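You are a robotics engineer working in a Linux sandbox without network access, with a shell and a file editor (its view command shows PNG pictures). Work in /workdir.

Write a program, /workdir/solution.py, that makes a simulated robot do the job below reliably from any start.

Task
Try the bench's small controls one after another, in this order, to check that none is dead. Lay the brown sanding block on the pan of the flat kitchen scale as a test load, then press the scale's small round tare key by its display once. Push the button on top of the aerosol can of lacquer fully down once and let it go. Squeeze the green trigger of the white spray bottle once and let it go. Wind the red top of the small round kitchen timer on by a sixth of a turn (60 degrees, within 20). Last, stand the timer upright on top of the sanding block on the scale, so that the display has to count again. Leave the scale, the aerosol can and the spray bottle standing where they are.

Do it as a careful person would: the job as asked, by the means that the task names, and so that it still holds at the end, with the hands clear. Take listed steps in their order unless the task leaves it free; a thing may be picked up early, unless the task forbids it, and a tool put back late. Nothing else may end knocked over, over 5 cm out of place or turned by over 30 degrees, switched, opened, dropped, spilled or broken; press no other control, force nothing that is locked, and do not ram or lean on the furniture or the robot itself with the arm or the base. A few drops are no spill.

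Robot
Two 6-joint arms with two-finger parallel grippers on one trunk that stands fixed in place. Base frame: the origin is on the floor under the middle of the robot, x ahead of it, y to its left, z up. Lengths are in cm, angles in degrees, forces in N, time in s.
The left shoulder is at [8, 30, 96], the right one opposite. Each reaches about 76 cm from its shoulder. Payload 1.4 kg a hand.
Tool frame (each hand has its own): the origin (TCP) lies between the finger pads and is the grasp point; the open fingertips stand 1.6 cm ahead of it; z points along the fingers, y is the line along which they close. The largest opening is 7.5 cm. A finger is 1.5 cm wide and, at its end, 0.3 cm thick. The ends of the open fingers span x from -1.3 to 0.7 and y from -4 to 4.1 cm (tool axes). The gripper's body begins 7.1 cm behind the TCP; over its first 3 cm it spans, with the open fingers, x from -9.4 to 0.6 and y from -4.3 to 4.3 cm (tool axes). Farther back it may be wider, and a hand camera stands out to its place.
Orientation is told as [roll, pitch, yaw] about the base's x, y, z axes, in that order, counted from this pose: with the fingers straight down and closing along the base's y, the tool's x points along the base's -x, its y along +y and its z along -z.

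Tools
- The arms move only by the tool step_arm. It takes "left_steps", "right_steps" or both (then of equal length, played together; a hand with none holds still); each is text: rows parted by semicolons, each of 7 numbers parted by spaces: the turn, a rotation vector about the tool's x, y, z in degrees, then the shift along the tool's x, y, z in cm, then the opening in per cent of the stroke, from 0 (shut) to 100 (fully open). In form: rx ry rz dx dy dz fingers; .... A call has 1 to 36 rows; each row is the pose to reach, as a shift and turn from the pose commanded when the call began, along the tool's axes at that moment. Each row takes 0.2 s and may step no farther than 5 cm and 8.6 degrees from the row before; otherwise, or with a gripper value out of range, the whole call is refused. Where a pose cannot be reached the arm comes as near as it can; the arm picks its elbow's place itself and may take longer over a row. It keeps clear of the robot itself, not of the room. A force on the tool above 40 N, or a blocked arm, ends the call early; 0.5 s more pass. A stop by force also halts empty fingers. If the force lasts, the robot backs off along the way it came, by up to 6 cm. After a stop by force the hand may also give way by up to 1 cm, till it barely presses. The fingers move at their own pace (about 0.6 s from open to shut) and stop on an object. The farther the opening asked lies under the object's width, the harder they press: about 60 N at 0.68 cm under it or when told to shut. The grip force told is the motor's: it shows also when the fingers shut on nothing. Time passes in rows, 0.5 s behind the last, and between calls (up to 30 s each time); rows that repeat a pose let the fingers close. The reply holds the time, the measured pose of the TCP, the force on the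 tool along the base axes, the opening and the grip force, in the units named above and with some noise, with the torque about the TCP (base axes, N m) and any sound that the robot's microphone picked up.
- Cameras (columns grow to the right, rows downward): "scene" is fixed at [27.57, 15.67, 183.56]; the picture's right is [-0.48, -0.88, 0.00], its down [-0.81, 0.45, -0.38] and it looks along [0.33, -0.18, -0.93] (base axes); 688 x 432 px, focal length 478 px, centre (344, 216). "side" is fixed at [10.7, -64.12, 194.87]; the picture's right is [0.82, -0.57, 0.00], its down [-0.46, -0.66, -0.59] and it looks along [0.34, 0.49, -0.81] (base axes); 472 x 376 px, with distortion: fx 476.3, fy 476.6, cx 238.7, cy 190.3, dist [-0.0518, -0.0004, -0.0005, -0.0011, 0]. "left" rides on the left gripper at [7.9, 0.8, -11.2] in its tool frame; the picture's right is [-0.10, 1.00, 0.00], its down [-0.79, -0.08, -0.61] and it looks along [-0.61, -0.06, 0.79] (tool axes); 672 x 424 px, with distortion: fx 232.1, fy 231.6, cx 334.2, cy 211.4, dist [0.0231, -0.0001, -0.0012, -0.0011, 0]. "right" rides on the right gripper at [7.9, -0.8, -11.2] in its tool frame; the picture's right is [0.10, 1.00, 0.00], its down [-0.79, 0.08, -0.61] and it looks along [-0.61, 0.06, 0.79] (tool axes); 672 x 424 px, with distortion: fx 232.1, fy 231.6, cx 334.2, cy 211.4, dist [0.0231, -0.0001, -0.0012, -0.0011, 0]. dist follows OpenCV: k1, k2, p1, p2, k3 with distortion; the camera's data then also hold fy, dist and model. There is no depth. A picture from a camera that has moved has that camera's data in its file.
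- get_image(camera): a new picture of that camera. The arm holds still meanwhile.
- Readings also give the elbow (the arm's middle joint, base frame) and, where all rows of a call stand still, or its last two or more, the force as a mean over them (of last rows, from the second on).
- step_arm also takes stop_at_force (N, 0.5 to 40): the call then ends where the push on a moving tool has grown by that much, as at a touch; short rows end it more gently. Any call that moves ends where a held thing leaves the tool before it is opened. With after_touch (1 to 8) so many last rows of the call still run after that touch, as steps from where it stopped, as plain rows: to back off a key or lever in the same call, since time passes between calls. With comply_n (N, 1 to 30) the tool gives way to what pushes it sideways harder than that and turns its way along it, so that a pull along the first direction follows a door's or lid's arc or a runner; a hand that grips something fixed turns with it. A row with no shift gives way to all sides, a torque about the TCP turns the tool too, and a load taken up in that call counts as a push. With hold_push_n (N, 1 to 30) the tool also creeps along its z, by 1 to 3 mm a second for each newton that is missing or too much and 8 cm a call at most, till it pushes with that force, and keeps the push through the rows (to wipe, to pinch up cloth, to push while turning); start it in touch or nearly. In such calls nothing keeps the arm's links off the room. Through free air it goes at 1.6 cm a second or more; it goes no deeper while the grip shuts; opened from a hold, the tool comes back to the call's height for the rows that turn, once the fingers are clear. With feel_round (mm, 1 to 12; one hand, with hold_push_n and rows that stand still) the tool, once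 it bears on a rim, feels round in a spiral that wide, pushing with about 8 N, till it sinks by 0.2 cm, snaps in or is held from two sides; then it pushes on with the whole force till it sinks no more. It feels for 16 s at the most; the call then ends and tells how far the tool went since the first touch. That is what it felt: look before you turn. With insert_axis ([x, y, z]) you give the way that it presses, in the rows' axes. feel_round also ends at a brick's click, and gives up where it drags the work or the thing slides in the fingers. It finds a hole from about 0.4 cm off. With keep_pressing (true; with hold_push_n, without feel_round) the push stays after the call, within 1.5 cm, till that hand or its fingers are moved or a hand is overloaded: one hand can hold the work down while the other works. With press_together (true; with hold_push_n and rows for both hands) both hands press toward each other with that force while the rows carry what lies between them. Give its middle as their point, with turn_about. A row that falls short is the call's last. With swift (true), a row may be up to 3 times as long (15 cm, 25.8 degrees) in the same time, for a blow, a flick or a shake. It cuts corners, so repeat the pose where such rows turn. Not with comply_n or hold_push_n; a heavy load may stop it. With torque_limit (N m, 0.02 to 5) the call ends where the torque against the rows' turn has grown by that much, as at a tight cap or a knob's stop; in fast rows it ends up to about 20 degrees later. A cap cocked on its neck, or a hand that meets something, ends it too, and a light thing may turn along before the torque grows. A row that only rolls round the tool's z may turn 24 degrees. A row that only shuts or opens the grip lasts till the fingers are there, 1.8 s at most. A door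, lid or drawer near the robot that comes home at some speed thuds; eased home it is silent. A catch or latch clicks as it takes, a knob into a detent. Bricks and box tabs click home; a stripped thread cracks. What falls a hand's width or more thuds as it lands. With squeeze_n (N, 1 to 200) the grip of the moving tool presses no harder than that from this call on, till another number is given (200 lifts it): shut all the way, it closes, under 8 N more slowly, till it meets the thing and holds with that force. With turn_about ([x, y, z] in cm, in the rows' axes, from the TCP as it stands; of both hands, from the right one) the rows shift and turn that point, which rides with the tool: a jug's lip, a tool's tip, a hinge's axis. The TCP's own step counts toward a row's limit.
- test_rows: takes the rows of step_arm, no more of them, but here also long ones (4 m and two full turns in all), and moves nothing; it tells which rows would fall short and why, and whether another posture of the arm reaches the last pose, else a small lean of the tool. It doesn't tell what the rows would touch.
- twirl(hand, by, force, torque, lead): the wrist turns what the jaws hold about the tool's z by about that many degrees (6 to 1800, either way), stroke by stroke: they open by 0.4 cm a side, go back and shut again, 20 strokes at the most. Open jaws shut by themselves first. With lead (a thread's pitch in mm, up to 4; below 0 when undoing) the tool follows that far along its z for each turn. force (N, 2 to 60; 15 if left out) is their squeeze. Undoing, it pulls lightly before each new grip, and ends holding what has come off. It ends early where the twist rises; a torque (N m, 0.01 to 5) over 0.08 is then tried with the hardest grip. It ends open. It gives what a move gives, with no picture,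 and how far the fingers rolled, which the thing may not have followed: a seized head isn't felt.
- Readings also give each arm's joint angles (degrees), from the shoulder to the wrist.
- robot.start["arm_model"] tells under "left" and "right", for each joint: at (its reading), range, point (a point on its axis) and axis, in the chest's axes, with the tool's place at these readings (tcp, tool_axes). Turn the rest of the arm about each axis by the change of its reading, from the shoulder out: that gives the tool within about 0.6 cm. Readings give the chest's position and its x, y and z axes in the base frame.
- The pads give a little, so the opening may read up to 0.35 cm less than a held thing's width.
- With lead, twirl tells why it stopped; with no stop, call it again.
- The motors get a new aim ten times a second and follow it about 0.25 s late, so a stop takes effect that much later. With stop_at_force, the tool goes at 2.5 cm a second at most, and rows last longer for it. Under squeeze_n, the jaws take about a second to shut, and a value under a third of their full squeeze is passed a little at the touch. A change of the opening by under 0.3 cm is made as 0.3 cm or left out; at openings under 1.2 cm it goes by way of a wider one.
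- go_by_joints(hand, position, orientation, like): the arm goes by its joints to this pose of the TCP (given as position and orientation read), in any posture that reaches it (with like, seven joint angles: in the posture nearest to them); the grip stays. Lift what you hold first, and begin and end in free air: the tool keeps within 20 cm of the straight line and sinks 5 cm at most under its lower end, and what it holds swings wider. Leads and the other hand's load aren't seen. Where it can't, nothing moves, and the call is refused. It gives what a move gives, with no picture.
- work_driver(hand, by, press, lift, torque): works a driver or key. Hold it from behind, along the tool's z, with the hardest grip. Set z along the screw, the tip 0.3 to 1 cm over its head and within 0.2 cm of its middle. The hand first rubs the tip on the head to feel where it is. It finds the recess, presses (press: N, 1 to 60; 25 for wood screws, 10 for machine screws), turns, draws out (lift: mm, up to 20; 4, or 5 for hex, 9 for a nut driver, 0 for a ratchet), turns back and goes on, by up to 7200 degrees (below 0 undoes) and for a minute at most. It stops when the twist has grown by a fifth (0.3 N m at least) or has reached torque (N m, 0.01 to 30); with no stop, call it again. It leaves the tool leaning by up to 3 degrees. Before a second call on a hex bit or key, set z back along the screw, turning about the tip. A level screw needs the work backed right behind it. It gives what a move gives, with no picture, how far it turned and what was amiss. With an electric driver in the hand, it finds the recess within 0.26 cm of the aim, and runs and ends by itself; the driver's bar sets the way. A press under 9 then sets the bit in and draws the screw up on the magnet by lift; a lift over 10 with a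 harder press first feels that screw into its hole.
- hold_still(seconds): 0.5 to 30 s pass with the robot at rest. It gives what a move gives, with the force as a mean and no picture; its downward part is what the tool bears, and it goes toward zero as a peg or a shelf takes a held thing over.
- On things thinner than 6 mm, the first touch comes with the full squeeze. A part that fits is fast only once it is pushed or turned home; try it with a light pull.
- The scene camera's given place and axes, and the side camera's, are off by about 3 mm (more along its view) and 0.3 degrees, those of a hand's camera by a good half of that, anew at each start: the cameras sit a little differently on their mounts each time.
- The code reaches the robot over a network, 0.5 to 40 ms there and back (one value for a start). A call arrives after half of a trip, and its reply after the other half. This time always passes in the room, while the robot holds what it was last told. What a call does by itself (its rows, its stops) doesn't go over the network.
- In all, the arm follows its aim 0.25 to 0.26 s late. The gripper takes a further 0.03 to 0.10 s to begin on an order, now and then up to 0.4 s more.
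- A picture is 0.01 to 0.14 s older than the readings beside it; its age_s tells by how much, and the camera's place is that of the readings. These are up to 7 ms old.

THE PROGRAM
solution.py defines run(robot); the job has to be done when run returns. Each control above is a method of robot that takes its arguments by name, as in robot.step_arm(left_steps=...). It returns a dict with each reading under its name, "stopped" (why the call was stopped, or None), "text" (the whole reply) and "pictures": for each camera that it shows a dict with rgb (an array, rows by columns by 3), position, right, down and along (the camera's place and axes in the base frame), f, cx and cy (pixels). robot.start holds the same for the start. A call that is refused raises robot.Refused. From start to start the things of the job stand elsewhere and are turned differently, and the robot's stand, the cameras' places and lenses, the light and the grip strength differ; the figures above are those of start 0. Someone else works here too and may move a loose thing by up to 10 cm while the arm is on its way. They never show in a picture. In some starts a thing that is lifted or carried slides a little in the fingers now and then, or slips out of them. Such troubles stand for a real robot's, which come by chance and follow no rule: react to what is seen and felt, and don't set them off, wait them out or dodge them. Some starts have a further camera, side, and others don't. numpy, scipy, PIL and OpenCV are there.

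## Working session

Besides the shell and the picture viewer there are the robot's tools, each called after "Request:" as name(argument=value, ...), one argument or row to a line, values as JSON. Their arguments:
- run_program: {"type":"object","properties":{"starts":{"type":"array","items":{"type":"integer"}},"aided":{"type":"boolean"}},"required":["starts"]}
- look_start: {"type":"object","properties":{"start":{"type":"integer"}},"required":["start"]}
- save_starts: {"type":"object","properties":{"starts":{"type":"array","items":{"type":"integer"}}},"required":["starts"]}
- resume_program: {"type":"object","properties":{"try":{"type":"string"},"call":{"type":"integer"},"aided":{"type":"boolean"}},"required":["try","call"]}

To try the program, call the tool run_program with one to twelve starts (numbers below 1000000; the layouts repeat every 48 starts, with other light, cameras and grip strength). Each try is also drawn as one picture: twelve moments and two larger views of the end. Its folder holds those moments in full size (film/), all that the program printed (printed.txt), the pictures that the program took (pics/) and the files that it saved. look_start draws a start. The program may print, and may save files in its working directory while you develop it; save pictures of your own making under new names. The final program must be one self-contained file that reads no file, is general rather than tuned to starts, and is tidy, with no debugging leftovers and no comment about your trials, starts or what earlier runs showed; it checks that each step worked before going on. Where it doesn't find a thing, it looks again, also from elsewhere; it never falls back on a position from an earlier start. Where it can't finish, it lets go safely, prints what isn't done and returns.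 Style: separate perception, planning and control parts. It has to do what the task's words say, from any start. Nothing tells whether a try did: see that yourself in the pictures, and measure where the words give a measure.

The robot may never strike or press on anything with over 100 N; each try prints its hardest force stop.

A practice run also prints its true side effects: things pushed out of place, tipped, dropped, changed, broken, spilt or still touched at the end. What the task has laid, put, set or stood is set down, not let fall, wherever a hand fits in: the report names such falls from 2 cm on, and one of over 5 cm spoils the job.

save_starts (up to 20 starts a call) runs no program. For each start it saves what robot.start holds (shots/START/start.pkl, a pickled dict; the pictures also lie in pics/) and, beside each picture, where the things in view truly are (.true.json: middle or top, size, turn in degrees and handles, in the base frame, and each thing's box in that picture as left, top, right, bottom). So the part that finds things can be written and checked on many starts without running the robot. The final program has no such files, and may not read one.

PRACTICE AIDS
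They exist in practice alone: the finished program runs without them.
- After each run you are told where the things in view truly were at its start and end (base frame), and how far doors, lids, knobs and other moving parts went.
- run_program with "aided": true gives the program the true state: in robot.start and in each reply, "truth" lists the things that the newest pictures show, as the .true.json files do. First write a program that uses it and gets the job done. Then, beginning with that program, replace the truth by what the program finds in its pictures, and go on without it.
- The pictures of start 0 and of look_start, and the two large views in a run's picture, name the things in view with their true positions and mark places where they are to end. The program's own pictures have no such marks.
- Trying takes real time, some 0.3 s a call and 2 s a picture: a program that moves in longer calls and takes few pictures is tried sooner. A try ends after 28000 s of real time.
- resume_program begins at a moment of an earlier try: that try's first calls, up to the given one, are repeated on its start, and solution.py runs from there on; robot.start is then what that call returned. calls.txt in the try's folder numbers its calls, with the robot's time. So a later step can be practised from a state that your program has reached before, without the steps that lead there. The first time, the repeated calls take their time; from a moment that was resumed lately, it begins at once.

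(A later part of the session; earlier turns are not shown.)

Request:
run_program(
  starts=[124,125,126,127,128,129,130,131,132,133,134,135],
)

```text
start 124: the program ran to its end; ended at 285 s after 129 calls; force stops 0; side effects: none; picture: runs/047_start124/film.png
truly, at the start (base frame, cm): sanding block middle [48.9, 11.0, 81.5], turned -14.0 degrees; kitchen scale pan top [61.8, -5.0, 81.8], turned -90.0 degrees; kitchen scale tare button middle [51.4, -10.5, 81.9], slid to -0.0 (shut 0.0, open 0.2); lacquer spray button middle [70.0, -23.0, 99.2], slid to -0.0 (shut 0.0, open 0.3); spray bottle trigger middle [55.0, -34.9, 102.5], turned to -0.0 degrees (shut 0.0, open 20.0); dial middle [59.7, 22.4, 84.8], turned to 0.0 degrees (shut 0.0, open 355.0); kitchen timer middle [59.7, 22.4, 81.7], turned 16.0 degrees; rubber stamp middle [53.0, 20.0, 83.9], turned -90.0 degrees; spray bottle middle [55.0, -31.3, 93.5], turned 90.0 degrees; middle table drawer middle [66.1, 45.0, 70.1], slid to 0.0 (shut 0.0, open 32.0); kitchen scale middle [60.0, -5.0, 80.9], turned -90.0 degrees; lacquer spray can middle [70.0, -23.0, 89.0], turned -90.0 degrees; paint can key middle [75.0, 54.8, 80.3], turned -78.0 degrees
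truly, at the end (base frame, cm): sanding block middle [62.0, -5.5, 83.3], turned -19.0 degrees; kitchen scale pan top [61.8, -5.0, 81.8], turned -90.0 degrees; kitchen scale tare button middle [51.4, -10.5, 81.9], slid to -0.0 (shut 0.0, open 0.2); lacquer spray button middle [70.0, -23.0, 99.2], slid to -0.0 (shut 0.0, open 0.3); spray bottle trigger middle [55.0, -35.1, 102.5], turned to -0.0 degrees (shut 0.0, open 20.0); dial middle [62.1, -5.3, 89.6], turned to 60.3 degrees (shut 0.0, open 355.0); kitchen timer middle [62.1, -5.3, 86.5], turned -16.0 degrees; spray bottle middle [55.0, -31.5, 93.5], turned 90.0 degrees; rubber stamp middle [53.0, 20.0, 83.9], turned -90.0 degrees; lacquer spray can middle [70.0, -23.0, 89.0], turned -90.0 degrees
truly, parts that move: kitchen scale tare button slides from 0 (shut) to 2 (open) mm: -0 at the start, -0 to 2 on the way, -0 at the end; lacquer spray button slides from 0 (shut) to 3 (open) mm: -0 at the start, -0 to -0 on the way, -0 at the end; spray bottle trigger turns from 0 (shut) to 20 (open) degrees: -0 at the start, -0 to 20 on the way, -0 at the end; dial turns from 0 (shut) to 355 (open) degrees: 0 at the start, 0 to 66.4 on the way, 60.3 at the end; middle table drawer slides from 0 (shut) to 320 (open) mm: 0 at the start, 0 to 0 on the way, 0 at the end; right table drawer slides from 0 (shut) to 320 (open) mm: 0 at the start, 0 to 0 on the way, 0 at the end
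All steps are done. Clicks heard: scale 1, can 1, bottle 1. The dial was read at 63 degrees.

start 125: the program ran to its end; ended at 300 s after 140 calls; force stops 0; side effects: none; picture: runs/047_start125/film.png
truly, at the start (base frame, cm): sanding block middle [48.0, 9.0, 81.5], turned -90.0 degrees; kitchen scale pan top [56.8, -5.0, 81.8], turned -90.0 degrees; kitchen scale tare button middle [46.4, -10.5, 81.9], slid to -0.0 (shut 0.0, open 0.2); lacquer spray button middle [65.0, -23.0, 99.2], slid to -0.0 (shut 0.0, open 0.3); spray bottle trigger middle [50.0, -34.9, 102.5], turned to -0.0 degrees (shut 0.0, open 20.0); dial middle [65.9, 11.6, 84.8], turned to 0.0 degrees (shut 0.0, open 355.0); kitchen timer middle [65.9, 11.6, 81.7], turned 25.0 degrees; rubber stamp middle [48.0, 20.0, 83.9], turned -90.0 degrees; spray bottle middle [50.0, -31.3, 93.5], turned 90.0 degrees; middle table drawer middle [61.1, 45.0, 70.1], slid to 0.0 (shut 0.0, open 32.0); lacquer spray can middle [65.0, -23.0, 89.0], turned -90.0 degrees; kitchen scale middle [55.0, -5.0, 80.9], turned -90.0 degrees; paint can key middle [70.0, 54.8, 80.3], turned -78.0 degrees; right table drawer middle [61.1, -5.5, 70.1], slid to 0.0 (shut 0.0, open 32.0)
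truly, at the end (base frame, cm): sanding block middle [57.0, -5.0, 83.3], turned -110.0 degrees; kitchen scale pan top [56.8, -5.1, 81.8], turned -90.0 degrees; kitchen scale tare button middle [46.4, -10.7, 81.9], slid to -0.0 (shut 0.0, open 0.2); lacquer spray button middle [65.0, -23.0, 99.2], slid to -0.0 (shut 0.0, open 0.3); spray bottle trigger middle [49.9, -35.0, 102.5], turned to -0.0 degrees (shut 0.0, open 20.0); dial middle [57.0, -5.4, 89.6], turned to 55.6 degrees (shut 0.0, open 355.0); kitchen timer middle [57.0, -5.4, 86.5], turned -87.0 degrees; spray bottle middle [49.9, -31.4, 93.5], turned 89.0 degrees; rubber stamp middle [48.0, 20.0, 83.9], turned -90.0 degrees; lacquer spray can middle [65.0, -23.0, 89.0], turned -90.0 degrees
truly, parts that move: kitchen scale tare button slides from 0 (shut) to 2 (open) mm: -0 at the start, -0 to 2 on the way, -0 at the end; lacquer spray button slides from 0 (shut) to 3 (open) mm: -0 at the start, -0 to -0 on the way, -0 at the end; spray bottle trigger turns from 0 (shut) to 20 (open) degrees: -0 at the start, -0 to 20 on the way, -0 at the end; dial turns from 0 (shut) to 355 (open) degrees: 0 at the start, 0 to 60.5 on the way, 55.6 at the end; middle table drawer slides from 0 (shut) to 320 (open) mm: 0 at the start, 0 to 0 on the way, 0 at the end; right table drawer slides from 0 (shut) to 320 (open) mm: 0 at the start, 0 to 0 on the way, 0 at the end
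All steps are done. Clicks heard: scale 1, can 1, bottle 1. The dial was read at 59 degrees.

start 126: the program ran to its end; ended at 393 s after 189 calls; force stops 0; side effects: none; picture: runs/047_start126/film.png
truly, at the start (base frame, cm): sanding block middle [45.6, 9.0, 81.5], turned -2.0 degrees; kitchen scale pan top [51.8, -5.0, 81.8], turned -90.0 degrees; kitchen scale tare button middle [41.4, -10.5, 81.9], slid to -0.0 (shut 0.0, open 0.2); lacquer spray button middle [60.0, -23.0, 99.2], slid to -0.0 (shut 0.0, open 0.3); spray bottle trigger middle [45.0, -34.9, 102.5], turned to -0.0 degrees (shut 0.0, open 20.0); dial middle [67.2, 12.9, 84.8], turned to 0.0 degrees (shut 0.0, open 355.0); kitchen timer middle [67.2, 12.9, 81.7], turned -176.0 degrees; rubber stamp middle [43.0, 20.0, 83.9], turned -90.0 degrees; spray bottle middle [45.0, -31.3, 93.5], turned 90.0 degrees; middle table drawer middle [56.1, 45.0, 70.1], slid to 0.0 (shut 0.0, open 32.0); kitchen scale middle [50.0, -5.0, 80.9], turned -90.0 degrees; lacquer spray can middle [60.0, -23.0, 89.0], turned -90.0 degrees; paint can key middle [65.0, 54.8, 80.3], turned -78.0 degrees; right table drawer middle [56.1, -5.5, 70.1], slid to 0.0 (shut 0.0, open 32.0)
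truly, at the end (base frame, cm): sanding block middle [51.7, -5.2, 83.3], turned -10.0 degrees; kitchen scale pan top [51.8, -5.0, 81.8], turned -90.0 degrees; kitchen scale tare button middle [41.4, -10.5, 81.9], slid to -0.0 (shut 0.0, open 0.2); lacquer spray button middle [60.0, -23.0, 99.2], slid to -0.0 (shut 0.0, open 0.3); spray bottle trigger middle [45.0, -35.1, 102.5], turned to -0.0 degrees (shut 0.0, open 20.0); dial middle [51.6, -5.6, 89.6], turned to 58.6 degrees (shut 0.0, open 355.0); kitchen timer middle [51.6, -5.6, 86.5], turned -57.0 degrees; spray bottle middle [45.0, -31.4, 93.5], turned 90.0 degrees; rubber stamp middle [43.0, 20.0, 83.9], turned -90.0 degrees; lacquer spray can middle [60.0, -23.0, 89.0], turned -90.0 degrees
truly, parts that move: kitchen scale tare button slides from 0 (shut) to 2 (open) mm: -0 at the start, -0 to 2 on the way, -0 at the end; lacquer spray button slides from 0 (shut) to 3 (open) mm: -0 at the start, -0 to -0 on the way, -0 at the end; spray bottle trigger turns from 0 (shut) to 20 (open) degrees: -0 at the start, -0 to 20 on the way, -0 at the end; dial turns from 0 (shut) to 355 (open) degrees: 0 at the start, 0 to 65.4 on the way, 58.6 at the end; middle table drawer slides from 0 (shut) to 320 (open) mm: 0 at the start, 0 to 0 on the way, 0 at the end; right table drawer slides from 0 (shut) to 320 (open) mm: 0 at the start, 0 to 0 on the way, 0 at the end
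All steps are done. Clicks heard: scale 1, can 1, bottle 1. The dial was read at 63 degrees.

start 127: the program ran to its end; ended at 275 s after 132 calls; force stops 0; side effects: none; picture: runs/047_start127/film.png
truly, at the start (base frame, cm): sanding block middle [43.8, 14.4, 81.5], turned 18.0 degrees; kitchen scale pan top [56.8, 0.0, 81.8], turned -90.0 degrees; kitchen scale tare button middle [46.4, -5.5, 81.9], slid to -0.0 (shut 0.0, open 0.2); lacquer spray button middle [65.0, -18.0, 99.2], slid to -0.0 (shut 0.0, open 0.3); spray bottle trigger middle [50.0, -29.9, 102.5], turned to -0.0 degrees (shut 0.0, open 20.0); dial middle [65.1, 27.6, 84.8], turned to 0.0 degrees (shut 0.0, open 355.0); kitchen timer middle [65.1, 27.6, 81.7], turned -28.0 degrees; rubber stamp middle [48.0, 25.0, 83.9], turned -90.0 degrees; spray bottle middle [50.0, -26.3, 93.5], turned 90.0 degrees; kitchen scale middle [55.0, 0.0, 80.9], turned -90.0 degrees; middle table drawer middle [61.1, 50.0, 70.1], slid to 0.0 (shut 0.0, open 32.0); lacquer spray can middle [65.0, -18.0, 89.0], turned -90.0 degrees; right table drawer middle [61.1, -0.5, 70.1], slid to 0.0 (shut 0.0, open 32.0); paint can key middle [70.0, 59.8, 80.3], turned -78.0 degrees
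truly, at the end (base frame, cm): sanding block middle [57.0, 0.1, 83.3], turned 20.0 degrees; kitchen scale pan top [56.8, 0.0, 81.8], turned -90.0 degrees; kitchen scale tare button middle [46.4, -5.5, 81.9], slid to -0.0 (shut 0.0, open 0.2); lacquer spray button middle [65.0, -18.0, 99.2], slid to -0.0 (shut 0.0, open 0.3); spray bottle trigger middle [49.9, -30.0, 102.5], turned to -0.0 degrees (shut 0.0, open 20.0); dial middle [56.9, 0.0, 89.6], turned to 61.1 degrees (shut 0.0, open 355.0); kitchen timer middle [56.9, 0.0, 86.5], turned -84.0 degrees; spray bottle middle [49.9, -26.4, 93.5], turned 90.0 degrees; rubber stamp middle [48.0, 25.0, 83.9], turned -90.0 degrees; lacquer spray can middle [65.0, -18.0, 89.0], turned -90.0 degrees
truly, parts that move: kitchen scale tare button slides from 0 (shut) to 2 (open) mm: -0 at the start, -0 to 2 on the way, -0 at the end; lacquer spray button slides from 0 (shut) to 3 (open) mm: -0 at the start, -0 to -0 on the way, -0 at the end; spray bottle trigger turns from 0 (shut) to 20 (open) degrees: -0 at the start, -0 to 20 on the way, -0 at the end; dial turns from 0 (shut) to 355 (open) degrees: 0 at the start, 0 to 67.9 on the way, 61.1 at the end; middle table drawer slides from 0 (shut) to 320 (open) mm: 0 at the start, 0 to 0 on the way, 0 at the end; right table drawer slides from 0 (shut) to 320 (open) mm: 0 at the start, 0 to 0 on the way, 0 at the end
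All steps are done. Clicks heard: scale 1, can 1, bottle 1. The dial was read at 67 degrees.

start 128: the program ran to its end; ended at 377 s after 186 calls; force stops 0; side effects: none; picture: runs/047_start128/film.png
truly, at the start (base frame, cm): sanding block middle [50.7, 14.4, 81.5], turned 6.0 degrees; kitchen scale pan top [56.8, 0.0, 81.8], turned -90.0 degrees; kitchen scale tare button middle [46.4, -5.5, 81.9], slid to -0.0 (shut 0.0, open 0.2); lacquer spray button middle [65.0, -18.0, 99.2], slid to -0.0 (shut 0.0, open 0.3); spray bottle trigger middle [50.0, -29.9, 102.5], turned to -0.0 degrees (shut 0.0, open 20.0); dial middle [68.3, 26.3, 84.8], turned to 0.0 degrees (shut 0.0, open 355.0); kitchen timer middle [68.3, 26.3, 81.7], turned 103.0 degrees; rubber stamp middle [48.0, 25.0, 83.9], turned -90.0 degrees; spray bottle middle [50.0, -26.3, 93.5], turned 90.0 degrees; middle table drawer middle [61.1, 50.0, 70.1], slid to 0.0 (shut 0.0, open 32.0); kitchen scale middle [55.0, 0.0, 80.9], turned -90.0 degrees; lacquer spray can middle [65.0, -18.0, 89.0], turned -90.0 degrees; right table drawer middle [61.1, -0.5, 70.1], slid to 0.0 (shut 0.0, open 32.0); paint can key middle [70.0, 59.8, 80.3], turned -78.0 degrees
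truly, at the end (base frame, cm): sanding block middle [56.9, -0.1, 83.3], turned 1.0 degrees; kitchen scale pan top [56.8, 0.0, 81.8], turned -90.0 degrees; kitchen scale tare button middle [46.4, -5.5, 81.9], slid to -0.0 (shut 0.0, open 0.2); lacquer spray button middle [65.0, -18.0, 99.2], slid to -0.0 (shut 0.0, open 0.3); spray bottle trigger middle [50.0, -30.1, 102.5], turned to -0.0 degrees (shut 0.0, open 20.0); dial middle [56.6, -0.2, 89.6], turned to 57.6 degrees (shut 0.0, open 355.0); kitchen timer middle [56.6, -0.2, 86.5], turned -65.0 degrees; spray bottle middle [50.0, -26.4, 93.5], turned 90.0 degrees; rubber stamp middle [48.0, 25.0, 83.9], turned -90.0 degrees; lacquer spray can middle [65.0, -18.0, 89.0], turned -90.0 degrees
truly, parts that move: kitchen scale tare button slides from 0 (shut) to 2 (open) mm: -0 at the start, -0 to 2 on the way, -0 at the end; lacquer spray button slides from 0 (shut) to 3 (open) mm: -0 at the start, -0 to -0 on the way, -0 at the end; spray bottle trigger turns from 0 (shut) to 20 (open) degrees: -0 at the start, -0 to 20 on the way, -0 at the end; dial turns from 0 (shut) to 355 (open) degrees: 0 at the start, 0 to 67.3 on the way, 57.6 at the end; middle table drawer slides from 0 (shut) to 320 (open) mm: 0 at the start, 0 to 0 on the way, 0 at the end; right table drawer slides from 0 (shut) to 320 (open) mm: 0 at the start, 0 to 0 on the way, 0 at the end
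All steps are done. Clicks heard: scale 1, can 1, bottle 1. The dial was read at 67 degrees.

start 129: the program ran to its end; ended at 237 s after 111 calls; force stops 0; side effects: none; picture: runs/047_start129/film.png
truly, at the start (base frame, cm): sanding block middle [48.0, 14.0, 81.5], turned -90.0 degrees; kitchen scale pan top [56.8, 0.0, 81.8], turned -90.0 degrees; kitchen scale tare button middle [46.4, -5.5, 81.9], slid to -0.0 (shut 0.0, open 0.2); lacquer spray button middle [65.0, -18.0, 99.2], slid to -0.0 (shut 0.0, open 0.3); spray bottle trigger middle [50.0, -29.9, 102.5], turned to -0.0 degrees (shut 0.0, open 20.0); dial middle [59.9, 22.7, 84.8], turned to 0.0 degrees (shut 0.0, open 355.0); kitchen timer middle [59.9, 22.7, 81.7], turned -81.0 degrees; rubber stamp middle [48.0, 25.0, 83.9], turned -90.0 degrees; spray bottle middle [50.0, -26.3, 93.5], turned 90.0 degrees; kitchen scale middle [55.0, 0.0, 80.9], turned -90.0 degrees; middle table drawer middle [61.1, 50.0, 70.1], slid to 0.0 (shut 0.0, open 32.0); lacquer spray can middle [65.0, -18.0, 89.0], turned -90.0 degrees; right table drawer middle [61.1, -0.5, 70.1], slid to 0.0 (shut 0.0, open 32.0); paint can key middle [70.0, 59.8, 80.3], turned -78.0 degrees
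truly, at the end (base frame, cm): sanding block middle [57.0, 0.2, 83.3], turned -99.0 degrees; kitchen scale pan top [56.8, -0.1, 81.8], turned -89.0 degrees; kitchen scale tare button middle [46.5, -5.7, 81.9], slid to -0.0 (shut 0.0, open 0.2); lacquer spray button middle [65.0, -18.0, 99.2], slid to -0.0 (shut 0.0, open 0.3); spray bottle trigger middle [50.0, -29.9, 102.5], turned to -0.0 degrees (shut 0.0, open 20.0); dial middle [57.0, 0.1, 89.6], turned to 62.7 degrees (shut 0.0, open 355.0); kitchen timer middle [57.0, 0.1, 86.5], turned -82.0 degrees; spray bottle middle [50.0, -26.3, 93.5], turned 90.0 degrees; rubber stamp middle [48.0, 25.0, 83.9], turned -90.0 degrees; lacquer spray can middle [65.0, -18.0, 89.0], turned -90.0 degrees
truly, parts that move: kitchen scale tare button slides from 0 (shut) to 2 (open) mm: -0 at the start, -0 to 2 on the way, -0 at the end; lacquer spray button slides from 0 (shut) to 3 (open) mm: -0 at the start, -0 to -0 on the way, -0 at the end; spray bottle trigger turns from 0 (shut) to 20 (open) degrees: -0 at the start, -0 to 20 on the way, -0 at the end; dial turns from 0 (shut) to 355 (open) degrees: 0 at the start, 0 to 67.3 on the way, 62.7 at the end; middle table drawer slides from 0 (shut) to 320 (open) mm: 0 at the start, 0 to 0 on the way, 0 at the end; right table drawer slides from 0 (shut) to 320 (open) mm: 0 at the start, 0 to 0 on the way, 0 at the end
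All steps are done. Clicks heard: scale 1, can 1, bottle 1. The dial was read at 66 degrees.

start 130: the program ran to its end; ended at 357 s after 169 calls; force stops 0; side effects: none; picture: runs/047_start130/film.png
truly, at the start (base frame, cm): sanding block middle [51.6, 15.1, 81.5], turned -8.0 degrees; kitchen scale pan top [61.8, 0.0, 81.8], turned -90.0 degrees; kitchen scale tare button middle [51.4, -5.5, 81.9], slid to -0.0 (shut 0.0, open 0.2); lacquer spray button middle [70.0, -18.0, 99.2], slid to -0.0 (shut 0.0, open 0.3); spray bottle trigger middle [55.0, -29.9, 102.5], turned to -0.0 degrees (shut 0.0, open 20.0); dial middle [72.8, 21.4, 84.8], turned to 0.0 degrees (shut 0.0, open 355.0); kitchen timer middle [72.8, 21.4, 81.7], turned 104.0 degrees; rubber stamp middle [53.0, 25.0, 83.9], turned -90.0 degrees; spray bottle middle [55.0, -26.3, 93.5], turned 90.0 degrees; kitchen scale middle [60.0, 0.0, 80.9], turned -90.0 degrees; middle table drawer middle [66.1, 50.0, 70.1], slid to 0.0 (shut 0.0, open 32.0); lacquer spray can middle [70.0, -18.0, 89.0], turned -90.0 degrees; right table drawer middle [66.1, -0.5, 70.1], slid to 0.0 (shut 0.0, open 32.0)
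truly, at the end (base frame, cm): sanding block middle [62.0, -0.3, 83.3], turned -10.0 degrees; kitchen scale pan top [61.8, 0.0, 81.8], turned -90.0 degrees; kitchen scale tare button middle [51.4, -5.5, 81.9], slid to -0.0 (shut 0.0, open 0.2); lacquer spray button middle [70.0, -18.0, 99.2], slid to -0.0 (shut 0.0, open 0.3); spray bottle trigger middle [55.0, -30.1, 102.5], turned to -0.0 degrees (shut 0.0, open 20.0); dial middle [61.8, -0.4, 89.6], turned to 59.4 degrees (shut 0.0, open 355.0); kitchen timer middle [61.8, -0.4, 86.5], turned -47.0 degrees; spray bottle middle [55.0, -26.5, 93.5], turned 90.0 degrees; rubber stamp middle [53.0, 25.0, 83.9], turned -90.0 degrees
truly, parts that move: kitchen scale tare button slides from 0 (shut) to 2 (open) mm: -0 at the start, -0 to 2 on the way, -0 at the end; lacquer spray button slides from 0 (shut) to 3 (open) mm: -0 at the start, -0 to -0 on the way, -0 at the end; spray bottle trigger turns from 0 (shut) to 20 (open) degrees: -0 at the start, -0 to 20 on the way, -0 at the end; dial turns from 0 (shut) to 355 (open) degrees: 0 at the start, 0 to 66.6 on the way, 59.4 at the end; middle table drawer slides from 0 (shut) to 320 (open) mm: 0 at the start, 0 to 0 on the way, 0 at the end; right table drawer slides from 0 (shut) to 320 (open) mm: 0 at the start, 0 to 0 on the way, 0 at the end
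All steps are done. Clicks heard: scale 1, can 1, bottle 1. The dial was read at 64 degrees.

start 131: the program ran to its end; ended at 275 s after 132 calls; force stops 0; side effects: none; picture: runs/047_start131/film.png
truly, at the start (base frame, cm): sanding block middle [43.0, 9.0, 81.5], turned -90.0 degrees; kitchen scale pan top [51.8, -5.0, 81.8], turned -90.0 degrees; kitchen scale tare button middle [41.4, -10.5, 81.9], slid to -0.0 (shut 0.0, open 0.2); lacquer spray button middle [60.0, -23.0, 99.2], slid to -0.0 (shut 0.0, open 0.3); spray bottle trigger middle [45.0, -34.9, 102.5], turned to -0.0 degrees (shut 0.0, open 20.0); dial middle [65.5, 10.2, 84.8], turned to 0.0 degrees (shut 0.0, open 355.0); kitchen timer middle [65.5, 10.2, 81.7], turned -12.0 degrees; rubber stamp middle [43.0, 20.0, 83.9], turned -90.0 degrees; spray bottle middle [45.0, -31.3, 93.5], turned 90.0 degrees; middle table drawer middle [56.1, 45.0, 70.1], slid to 0.0 (shut 0.0, open 32.0); kitchen scale middle [50.0, -5.0, 80.9], turned -90.0 degrees; lacquer spray can middle [60.0, -23.0, 89.0], turned -90.0 degrees; right table drawer middle [56.1, -5.5, 70.1], slid to 0.0 (shut 0.0, open 32.0); paint can key middle [65.0, 54.8, 80.3], turned -78.0 degrees
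truly, at the end (base frame, cm): sanding block middle [51.9, -4.9, 83.3], turned -89.0 degrees; kitchen scale pan top [51.8, -5.1, 81.8], turned -89.0 degrees; kitchen scale tare button middle [41.5, -10.8, 81.9], slid to -0.0 (shut 0.0, open 0.2); lacquer spray button middle [60.0, -23.0, 99.2], slid to -0.0 (shut 0.0, open 0.3); spray bottle trigger middle [44.5, -34.6, 102.5], turned to -0.0 degrees (shut 0.0, open 20.0); dial middle [51.9, -5.1, 89.6], turned to 62.0 degrees (shut 0.0, open 355.0); kitchen timer middle [51.9, -5.1, 86.5], turned -65.0 degrees; spray bottle middle [44.8, -30.9, 93.5], turned 84.0 degrees; rubber stamp middle [43.0, 20.0, 83.9], turned -90.0 degrees; lacquer spray can middle [60.0, -23.0, 89.0], turned -90.0 degrees
truly, parts that move: kitchen scale tare button slides from 0 (shut) to 2 (open) mm: -0 at the start, -0 to 2 on the way, -0 at the end; lacquer spray button slides from 0 (shut) to 3 (open) mm: -0 at the start, -0 to -0 on the way, -0 at the end; spray bottle trigger turns from 0 (shut) to 20 (open) degrees: -0 at the start, -0 to 20 on the way, -0 at the end; dial turns from 0 (shut) to 355 (open) degrees: 0 at the start, 0 to 66.6 on the way, 62 at the end; middle table drawer slides from 0 (shut) to 320 (open) mm: 0 at the start, 0 to 0 on the way, 0 at the end; right table drawer slides from 0 (shut) to 320 (open) mm: 0 at the start, 0 to 0 on the way, 0 at the end
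All steps are done. Clicks heard: scale 1, can 1, bottle 1. The dial was read at 69 degrees.

start 132: the program ran to its end; ended at 293 s after 137 calls; force stops 0; side effects: none; picture: runs/047_start132/film.png
truly, at the start (base frame, cm): sanding block middle [48.0, 9.0, 81.5], turned -90.0 degrees; kitchen scale pan top [56.8, -5.0, 81.8], turned -90.0 degrees; kitchen scale tare button middle [46.4, -10.5, 81.9], slid to -0.0 (shut 0.0, open 0.2); lacquer spray button middle [65.0, -23.0, 99.2], slid to -0.0 (shut 0.0, open 0.3); spray bottle trigger middle [50.0, -34.9, 102.5], turned to -0.0 degrees (shut 0.0, open 20.0); dial middle [56.5, 22.7, 84.8], turned to 0.0 degrees (shut 0.0, open 355.0); kitchen timer middle [56.5, 22.7, 81.7], turned -26.0 degrees; rubber stamp middle [48.0, 20.0, 83.9], turned -90.0 degrees; spray bottle middle [50.0, -31.3, 93.5], turned 90.0 degrees; middle table drawer middle [61.1, 45.0, 70.1], slid to 0.0 (shut 0.0, open 32.0); lacquer spray can middle [65.0, -23.0, 89.0], turned -90.0 degrees; kitchen scale middle [55.0, -5.0, 80.9], turned -90.0 degrees; paint can key middle [70.0, 54.8, 80.3], turned -78.0 degrees; right table drawer middle [61.1, -5.5, 70.1], slid to 0.0 (shut 0.0, open 32.0)
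truly, at the end (base frame, cm): sanding block middle [57.1, -4.9, 83.3], turned -109.0 degrees; kitchen scale pan top [56.8, -5.1, 81.8], turned -90.0 degrees; kitchen scale tare button middle [46.4, -10.6, 81.9], slid to -0.0 (shut 0.0, open 0.2); lacquer spray button middle [65.0, -23.0, 99.2], slid to -0.0 (shut 0.0, open 0.3); spray bottle trigger middle [50.0, -34.9, 102.5], turned to -0.0 degrees (shut 0.0, open 20.0); dial middle [56.5, -4.7, 89.6], turned to 56.3 degrees (shut 0.0, open 355.0); kitchen timer middle [56.5, -4.7, 86.5], turned -122.0 degrees; spray bottle middle [50.0, -31.2, 93.5], turned 90.0 degrees; rubber stamp middle [48.0, 20.0, 83.9], turned -90.0 degrees; lacquer spray can middle [65.0, -23.0, 89.0], turned -90.0 degrees
truly, parts that move: kitchen scale tare button slides from 0 (shut) to 2 (open) mm: -0 at the start, -0 to 2 on the way, -0 at the end; lacquer spray button slides from 0 (shut) to 3 (open) mm: -0 at the start, -0 to -0 on the way, -0 at the end; spray bottle trigger turns from 0 (shut) to 20 (open) degrees: -0 at the start, -0 to 20 on the way, -0 at the end; dial turns from 0 (shut) to 355 (open) degrees: 0 at the start, 0 to 65.8 on the way, 56.3 at the end; middle table drawer slides from 0 (shut) to 320 (open) mm: 0 at the start, 0 to 0 on the way, 0 at the end; right table drawer slides from 0 (shut) to 320 (open) mm: 0 at the start, 0 to 0 on the way, 0 at the end
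All steps are done. Clicks heard: scale 1, can 1, bottle 1. The dial was read at 69 degrees.

start 133: the program ran to its end; ended at 279 s after 128 calls; force stops 0; side effects: none; picture: runs/047_start133/film.png
truly, at the start (base frame, cm): sanding block middle [50.3, 10.4, 81.5], turned 160.0 degrees; kitchen scale pan top [61.8, -5.0, 81.8], turned -90.0 degrees; kitchen scale tare button middle [51.4, -10.5, 81.9], slid to -0.0 (shut 0.0, open 0.2); lacquer spray button middle [70.0, -23.0, 99.2], slid to -0.0 (shut 0.0, open 0.3); spray bottle trigger middle [55.0, -34.9, 102.5], turned to -0.0 degrees (shut 0.0, open 20.0); dial middle [64.0, 16.7, 84.8], turned to 0.0 degrees (shut 0.0, open 355.0); kitchen timer middle [64.0, 16.7, 81.7], turned -80.0 degrees; rubber stamp middle [53.0, 20.0, 83.9], turned -90.0 degrees; spray bottle middle [55.0, -31.3, 93.5], turned 90.0 degrees; middle table drawer middle [66.1, 45.0, 70.1], slid to 0.0 (shut 0.0, open 32.0); kitchen scale middle [60.0, -5.0, 80.9], turned -90.0 degrees; lacquer spray can middle [70.0, -23.0, 89.0], turned -90.0 degrees; paint can key middle [75.0, 54.8, 80.3], turned -78.0 degrees
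truly, at the end (base frame, cm): sanding block middle [62.3, -5.4, 83.3], turned 150.0 degrees; kitchen scale pan top [61.8, -5.0, 81.8], turned -90.0 degrees; kitchen scale tare button middle [51.4, -10.5, 81.9], slid to -0.0 (shut 0.0, open 0.2); lacquer spray button middle [70.0, -23.0, 99.2], slid to -0.0 (shut 0.0, open 0.3); spray bottle trigger middle [54.8, -34.8, 102.5], turned to -0.0 degrees (shut 0.0, open 20.0); dial middle [62.3, -5.0, 89.6], turned to 62.0 degrees (shut 0.0, open 355.0); kitchen timer middle [62.3, -5.0, 86.5], turned -59.0 degrees; spray bottle middle [54.9, -31.1, 93.5], turned 88.0 degrees; rubber stamp middle [53.0, 20.0, 83.9], turned -90.0 degrees; lacquer spray can middle [70.0, -23.0, 89.0], turned -90.0 degrees
truly, parts that move: kitchen scale tare button slides from 0 (shut) to 2 (open) mm: -0 at the start, -0 to 2 on the way, -0 at the end; lacquer spray button slides from 0 (shut) to 3 (open) mm: -0 at the start, -0 to -0 on the way, -0 at the end; spray bottle trigger turns from 0 (shut) to 20 (open) degrees: -0 at the start, -0 to 20 on the way, -0 at the end; dial turns from 0 (shut) to 355 (open) degrees: 0 at the start, 0 to 68.5 on the way, 62 at the end; middle table drawer slides from 0 (shut) to 320 (open) mm: 0 at the start, 0 to 0 on the way, 0 at the end; right table drawer slides from 0 (shut) to 320 (open) mm: 0 at the start, 0 to 0 on the way, 0 at the end
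All steps are done. Clicks heard: scale 1, can 1, bottle 1. The dial was read at 68 degrees.

start 134: the program ran to its end; ended at 437 s after 226 calls; force stops 0; side effects: none; picture: runs/047_start134/film.png
truly, at the start (base frame, cm): sanding block middle [55.5, 13.9, 81.5], turned 172.0 degrees; kitchen scale pan top [61.8, 0.0, 81.8], turned -90.0 degrees; kitchen scale tare button middle [51.4, -5.5, 81.9], slid to -0.0 (shut 0.0, open 0.2); lacquer spray button middle [70.0, -18.0, 99.2], slid to -0.0 (shut 0.0, open 0.3); spray bottle trigger middle [55.0, -29.9, 102.5], turned to -0.0 degrees (shut 0.0, open 20.0); dial middle [66.8, 19.7, 84.8], turned to 0.0 degrees (shut 0.0, open 355.0); kitchen timer middle [66.8, 19.7, 81.7], turned 162.0 degrees; rubber stamp middle [53.0, 25.0, 83.9], turned -90.0 degrees; spray bottle middle [55.0, -26.3, 93.5], turned 90.0 degrees; kitchen scale middle [60.0, 0.0, 80.9], turned -90.0 degrees; middle table drawer middle [66.1, 50.0, 70.1], slid to 0.0 (shut 0.0, open 32.0); lacquer spray can middle [70.0, -18.0, 89.0], turned -90.0 degrees; right table drawer middle [66.1, -0.5, 70.1], slid to 0.0 (shut 0.0, open 32.0)
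truly, at the end (base frame, cm): sanding block middle [62.4, -0.1, 83.3], turned 160.0 degrees; kitchen scale pan top [61.8, 0.0, 81.8], turned -90.0 degrees; kitchen scale tare button middle [51.4, -5.5, 81.9], slid to -0.0 (shut 0.0, open 0.2); lacquer spray button middle [70.0, -18.0, 99.2], slid to -0.0 (shut 0.0, open 0.3); spray bottle trigger middle [55.0, -30.0, 102.5], turned to -0.0 degrees (shut 0.0, open 20.0); dial middle [62.1, -0.1, 89.6], turned to 60.8 degrees (shut 0.0, open 355.0); kitchen timer middle [62.1, -0.1, 86.5], turned -48.0 degrees; spray bottle middle [55.0, -26.3, 93.5], turned 90.0 degrees; rubber stamp middle [53.0, 25.0, 83.9], turned -90.0 degrees
truly, parts that move: kitchen scale tare button slides from 0 (shut) to 2 (open) mm: -0 at the start, -0 to 2 on the way, -0 at the end; lacquer spray button slides from 0 (shut) to 3 (open) mm: -0 at the start, -0 to -0 on the way, -0 at the end; spray bottle trigger turns from 0 (shut) to 20 (open) degrees: -0 at the start, -0 to 20 on the way, -0 at the end; dial turns from 0 (shut) to 355 (open) degrees: 0 at the start, 0 to 66.7 on the way, 60.8 at the end; middle table drawer slides from 0 (shut) to 320 (open) mm: 0 at the start, 0 to 0 on the way, 0 at the end; right table drawer slides from 0 (shut) to 320 (open) mm: 0 at the start, 0 to 0 on the way, 0 at the end
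All steps are done. Clicks heard: scale 1, can 1, bottle 1. The dial was read at 64 degrees.

start 135: the program ran to its end; ended at 379 s after 190 calls; force stops 0; side effects: none; picture: runs/047_start135/film.png
truly, at the start (base frame, cm): sanding block middle [41.1, 9.6, 81.5], turned 17.0 degrees; kitchen scale pan top [51.8, -5.0, 81.8], turned -90.0 degrees; kitchen scale tare button middle [41.4, -10.5, 81.9], slid to -0.0 (shut 0.0, open 0.2); lacquer spray button middle [60.0, -23.0, 99.2], slid to -0.0 (shut 0.0, open 0.3); spray bottle trigger middle [45.0, -34.9, 102.5], turned to -0.0 degrees (shut 0.0, open 20.0); dial middle [65.4, 13.1, 84.8], turned to 0.0 degrees (shut 0.0, open 355.0); kitchen timer middle [65.4, 13.1, 81.7], turned -179.0 degrees; rubber stamp middle [43.0, 20.0, 83.9], turned -90.0 degrees; spray bottle middle [45.0, -31.3, 93.5], turned 90.0 degrees; kitchen scale middle [50.0, -5.0, 80.9], turned -90.0 degrees; middle table drawer middle [56.1, 45.0, 70.1], slid to 0.0 (shut 0.0, open 32.0); lacquer spray can middle [60.0, -23.0, 89.0], turned -90.0 degrees; right table drawer middle [56.1, -5.5, 70.1], slid to 0.0 (shut 0.0, open 32.0); paint can key middle [65.0, 54.8, 80.3], turned -78.0 degrees
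truly, at the end (base frame, cm): sanding block middle [51.8, -5.1, 83.3], turned 20.0 degrees; kitchen scale pan top [51.8, -5.0, 81.8], turned -90.0 degrees; kitchen scale tare button middle [41.4, -10.5, 81.9], slid to -0.0 (shut 0.0, open 0.2); lacquer spray button middle [60.0, -23.0, 99.2], slid to -0.0 (shut 0.0, open 0.3); spray bottle trigger middle [44.9, -35.0, 102.5], turned to -0.0 degrees (shut 0.0, open 20.0); dial middle [51.3, -5.4, 89.6], turned to 60.2 degrees (shut 0.0, open 355.0); kitchen timer middle [51.3, -5.4, 86.5], turned -60.0 degrees; spray bottle middle [45.0, -31.3, 93.5], turned 89.0 degrees; rubber stamp middle [43.0, 20.0, 83.9], turned -90.0 degrees; lacquer spray can middle [60.0, -23.0, 89.0], turned -90.0 degrees
truly, parts that move: kitchen scale tare button slides from 0 (shut) to 2 (open) mm: -0 at the start, -0 to 2 on the way, -0 at the end; lacquer spray button slides from 0 (shut) to 3 (open) mm: -0 at the start, -0 to -0 on the way, -0 at the end; spray bottle trigger turns from 0 (shut) to 20 (open) degrees: -0 at the start, -0 to 20 on the way, -0 at the end; dial turns from 0 (shut) to 355 (open) degrees: 0 at the start, 0 to 66.9 on the way, 60.2 at the end; middle table drawer slides from 0 (shut) to 320 (open) mm: 0 at the start, 0 to 0 on the way, 0 at the end; right table drawer slides from 0 (shut) to 320 (open) mm: 0 at the start, 0 to 0 on the way, 0 at the end
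All steps are done. Clicks heard: scale 1, can 1, bottle 1. The dial was read at 66 degrees.
```

```bash
cd /workdir; cmp solution.py out/final_v6.py && echo same; wc -l solution.py; ls runs | tail -30; grep -nE "open\(|pickle|truth|imwrite|\.save\(|np\.load" solution.py
```

```text
same
1726 solution.py
045_start106
045_start107
045_start108
045_start109
045_start110
045_start111
046_start112
046_start113
046_start114
046_start115
046_start116
046_start117
046_start118
046_start119
046_start120
046_start121
046_start122
046_start123
047_start124
047_start125
047_start126
047_start127
047_start128
047_start129
047_start130
047_start131
047_start132
047_start133
047_start134
047_start135
```

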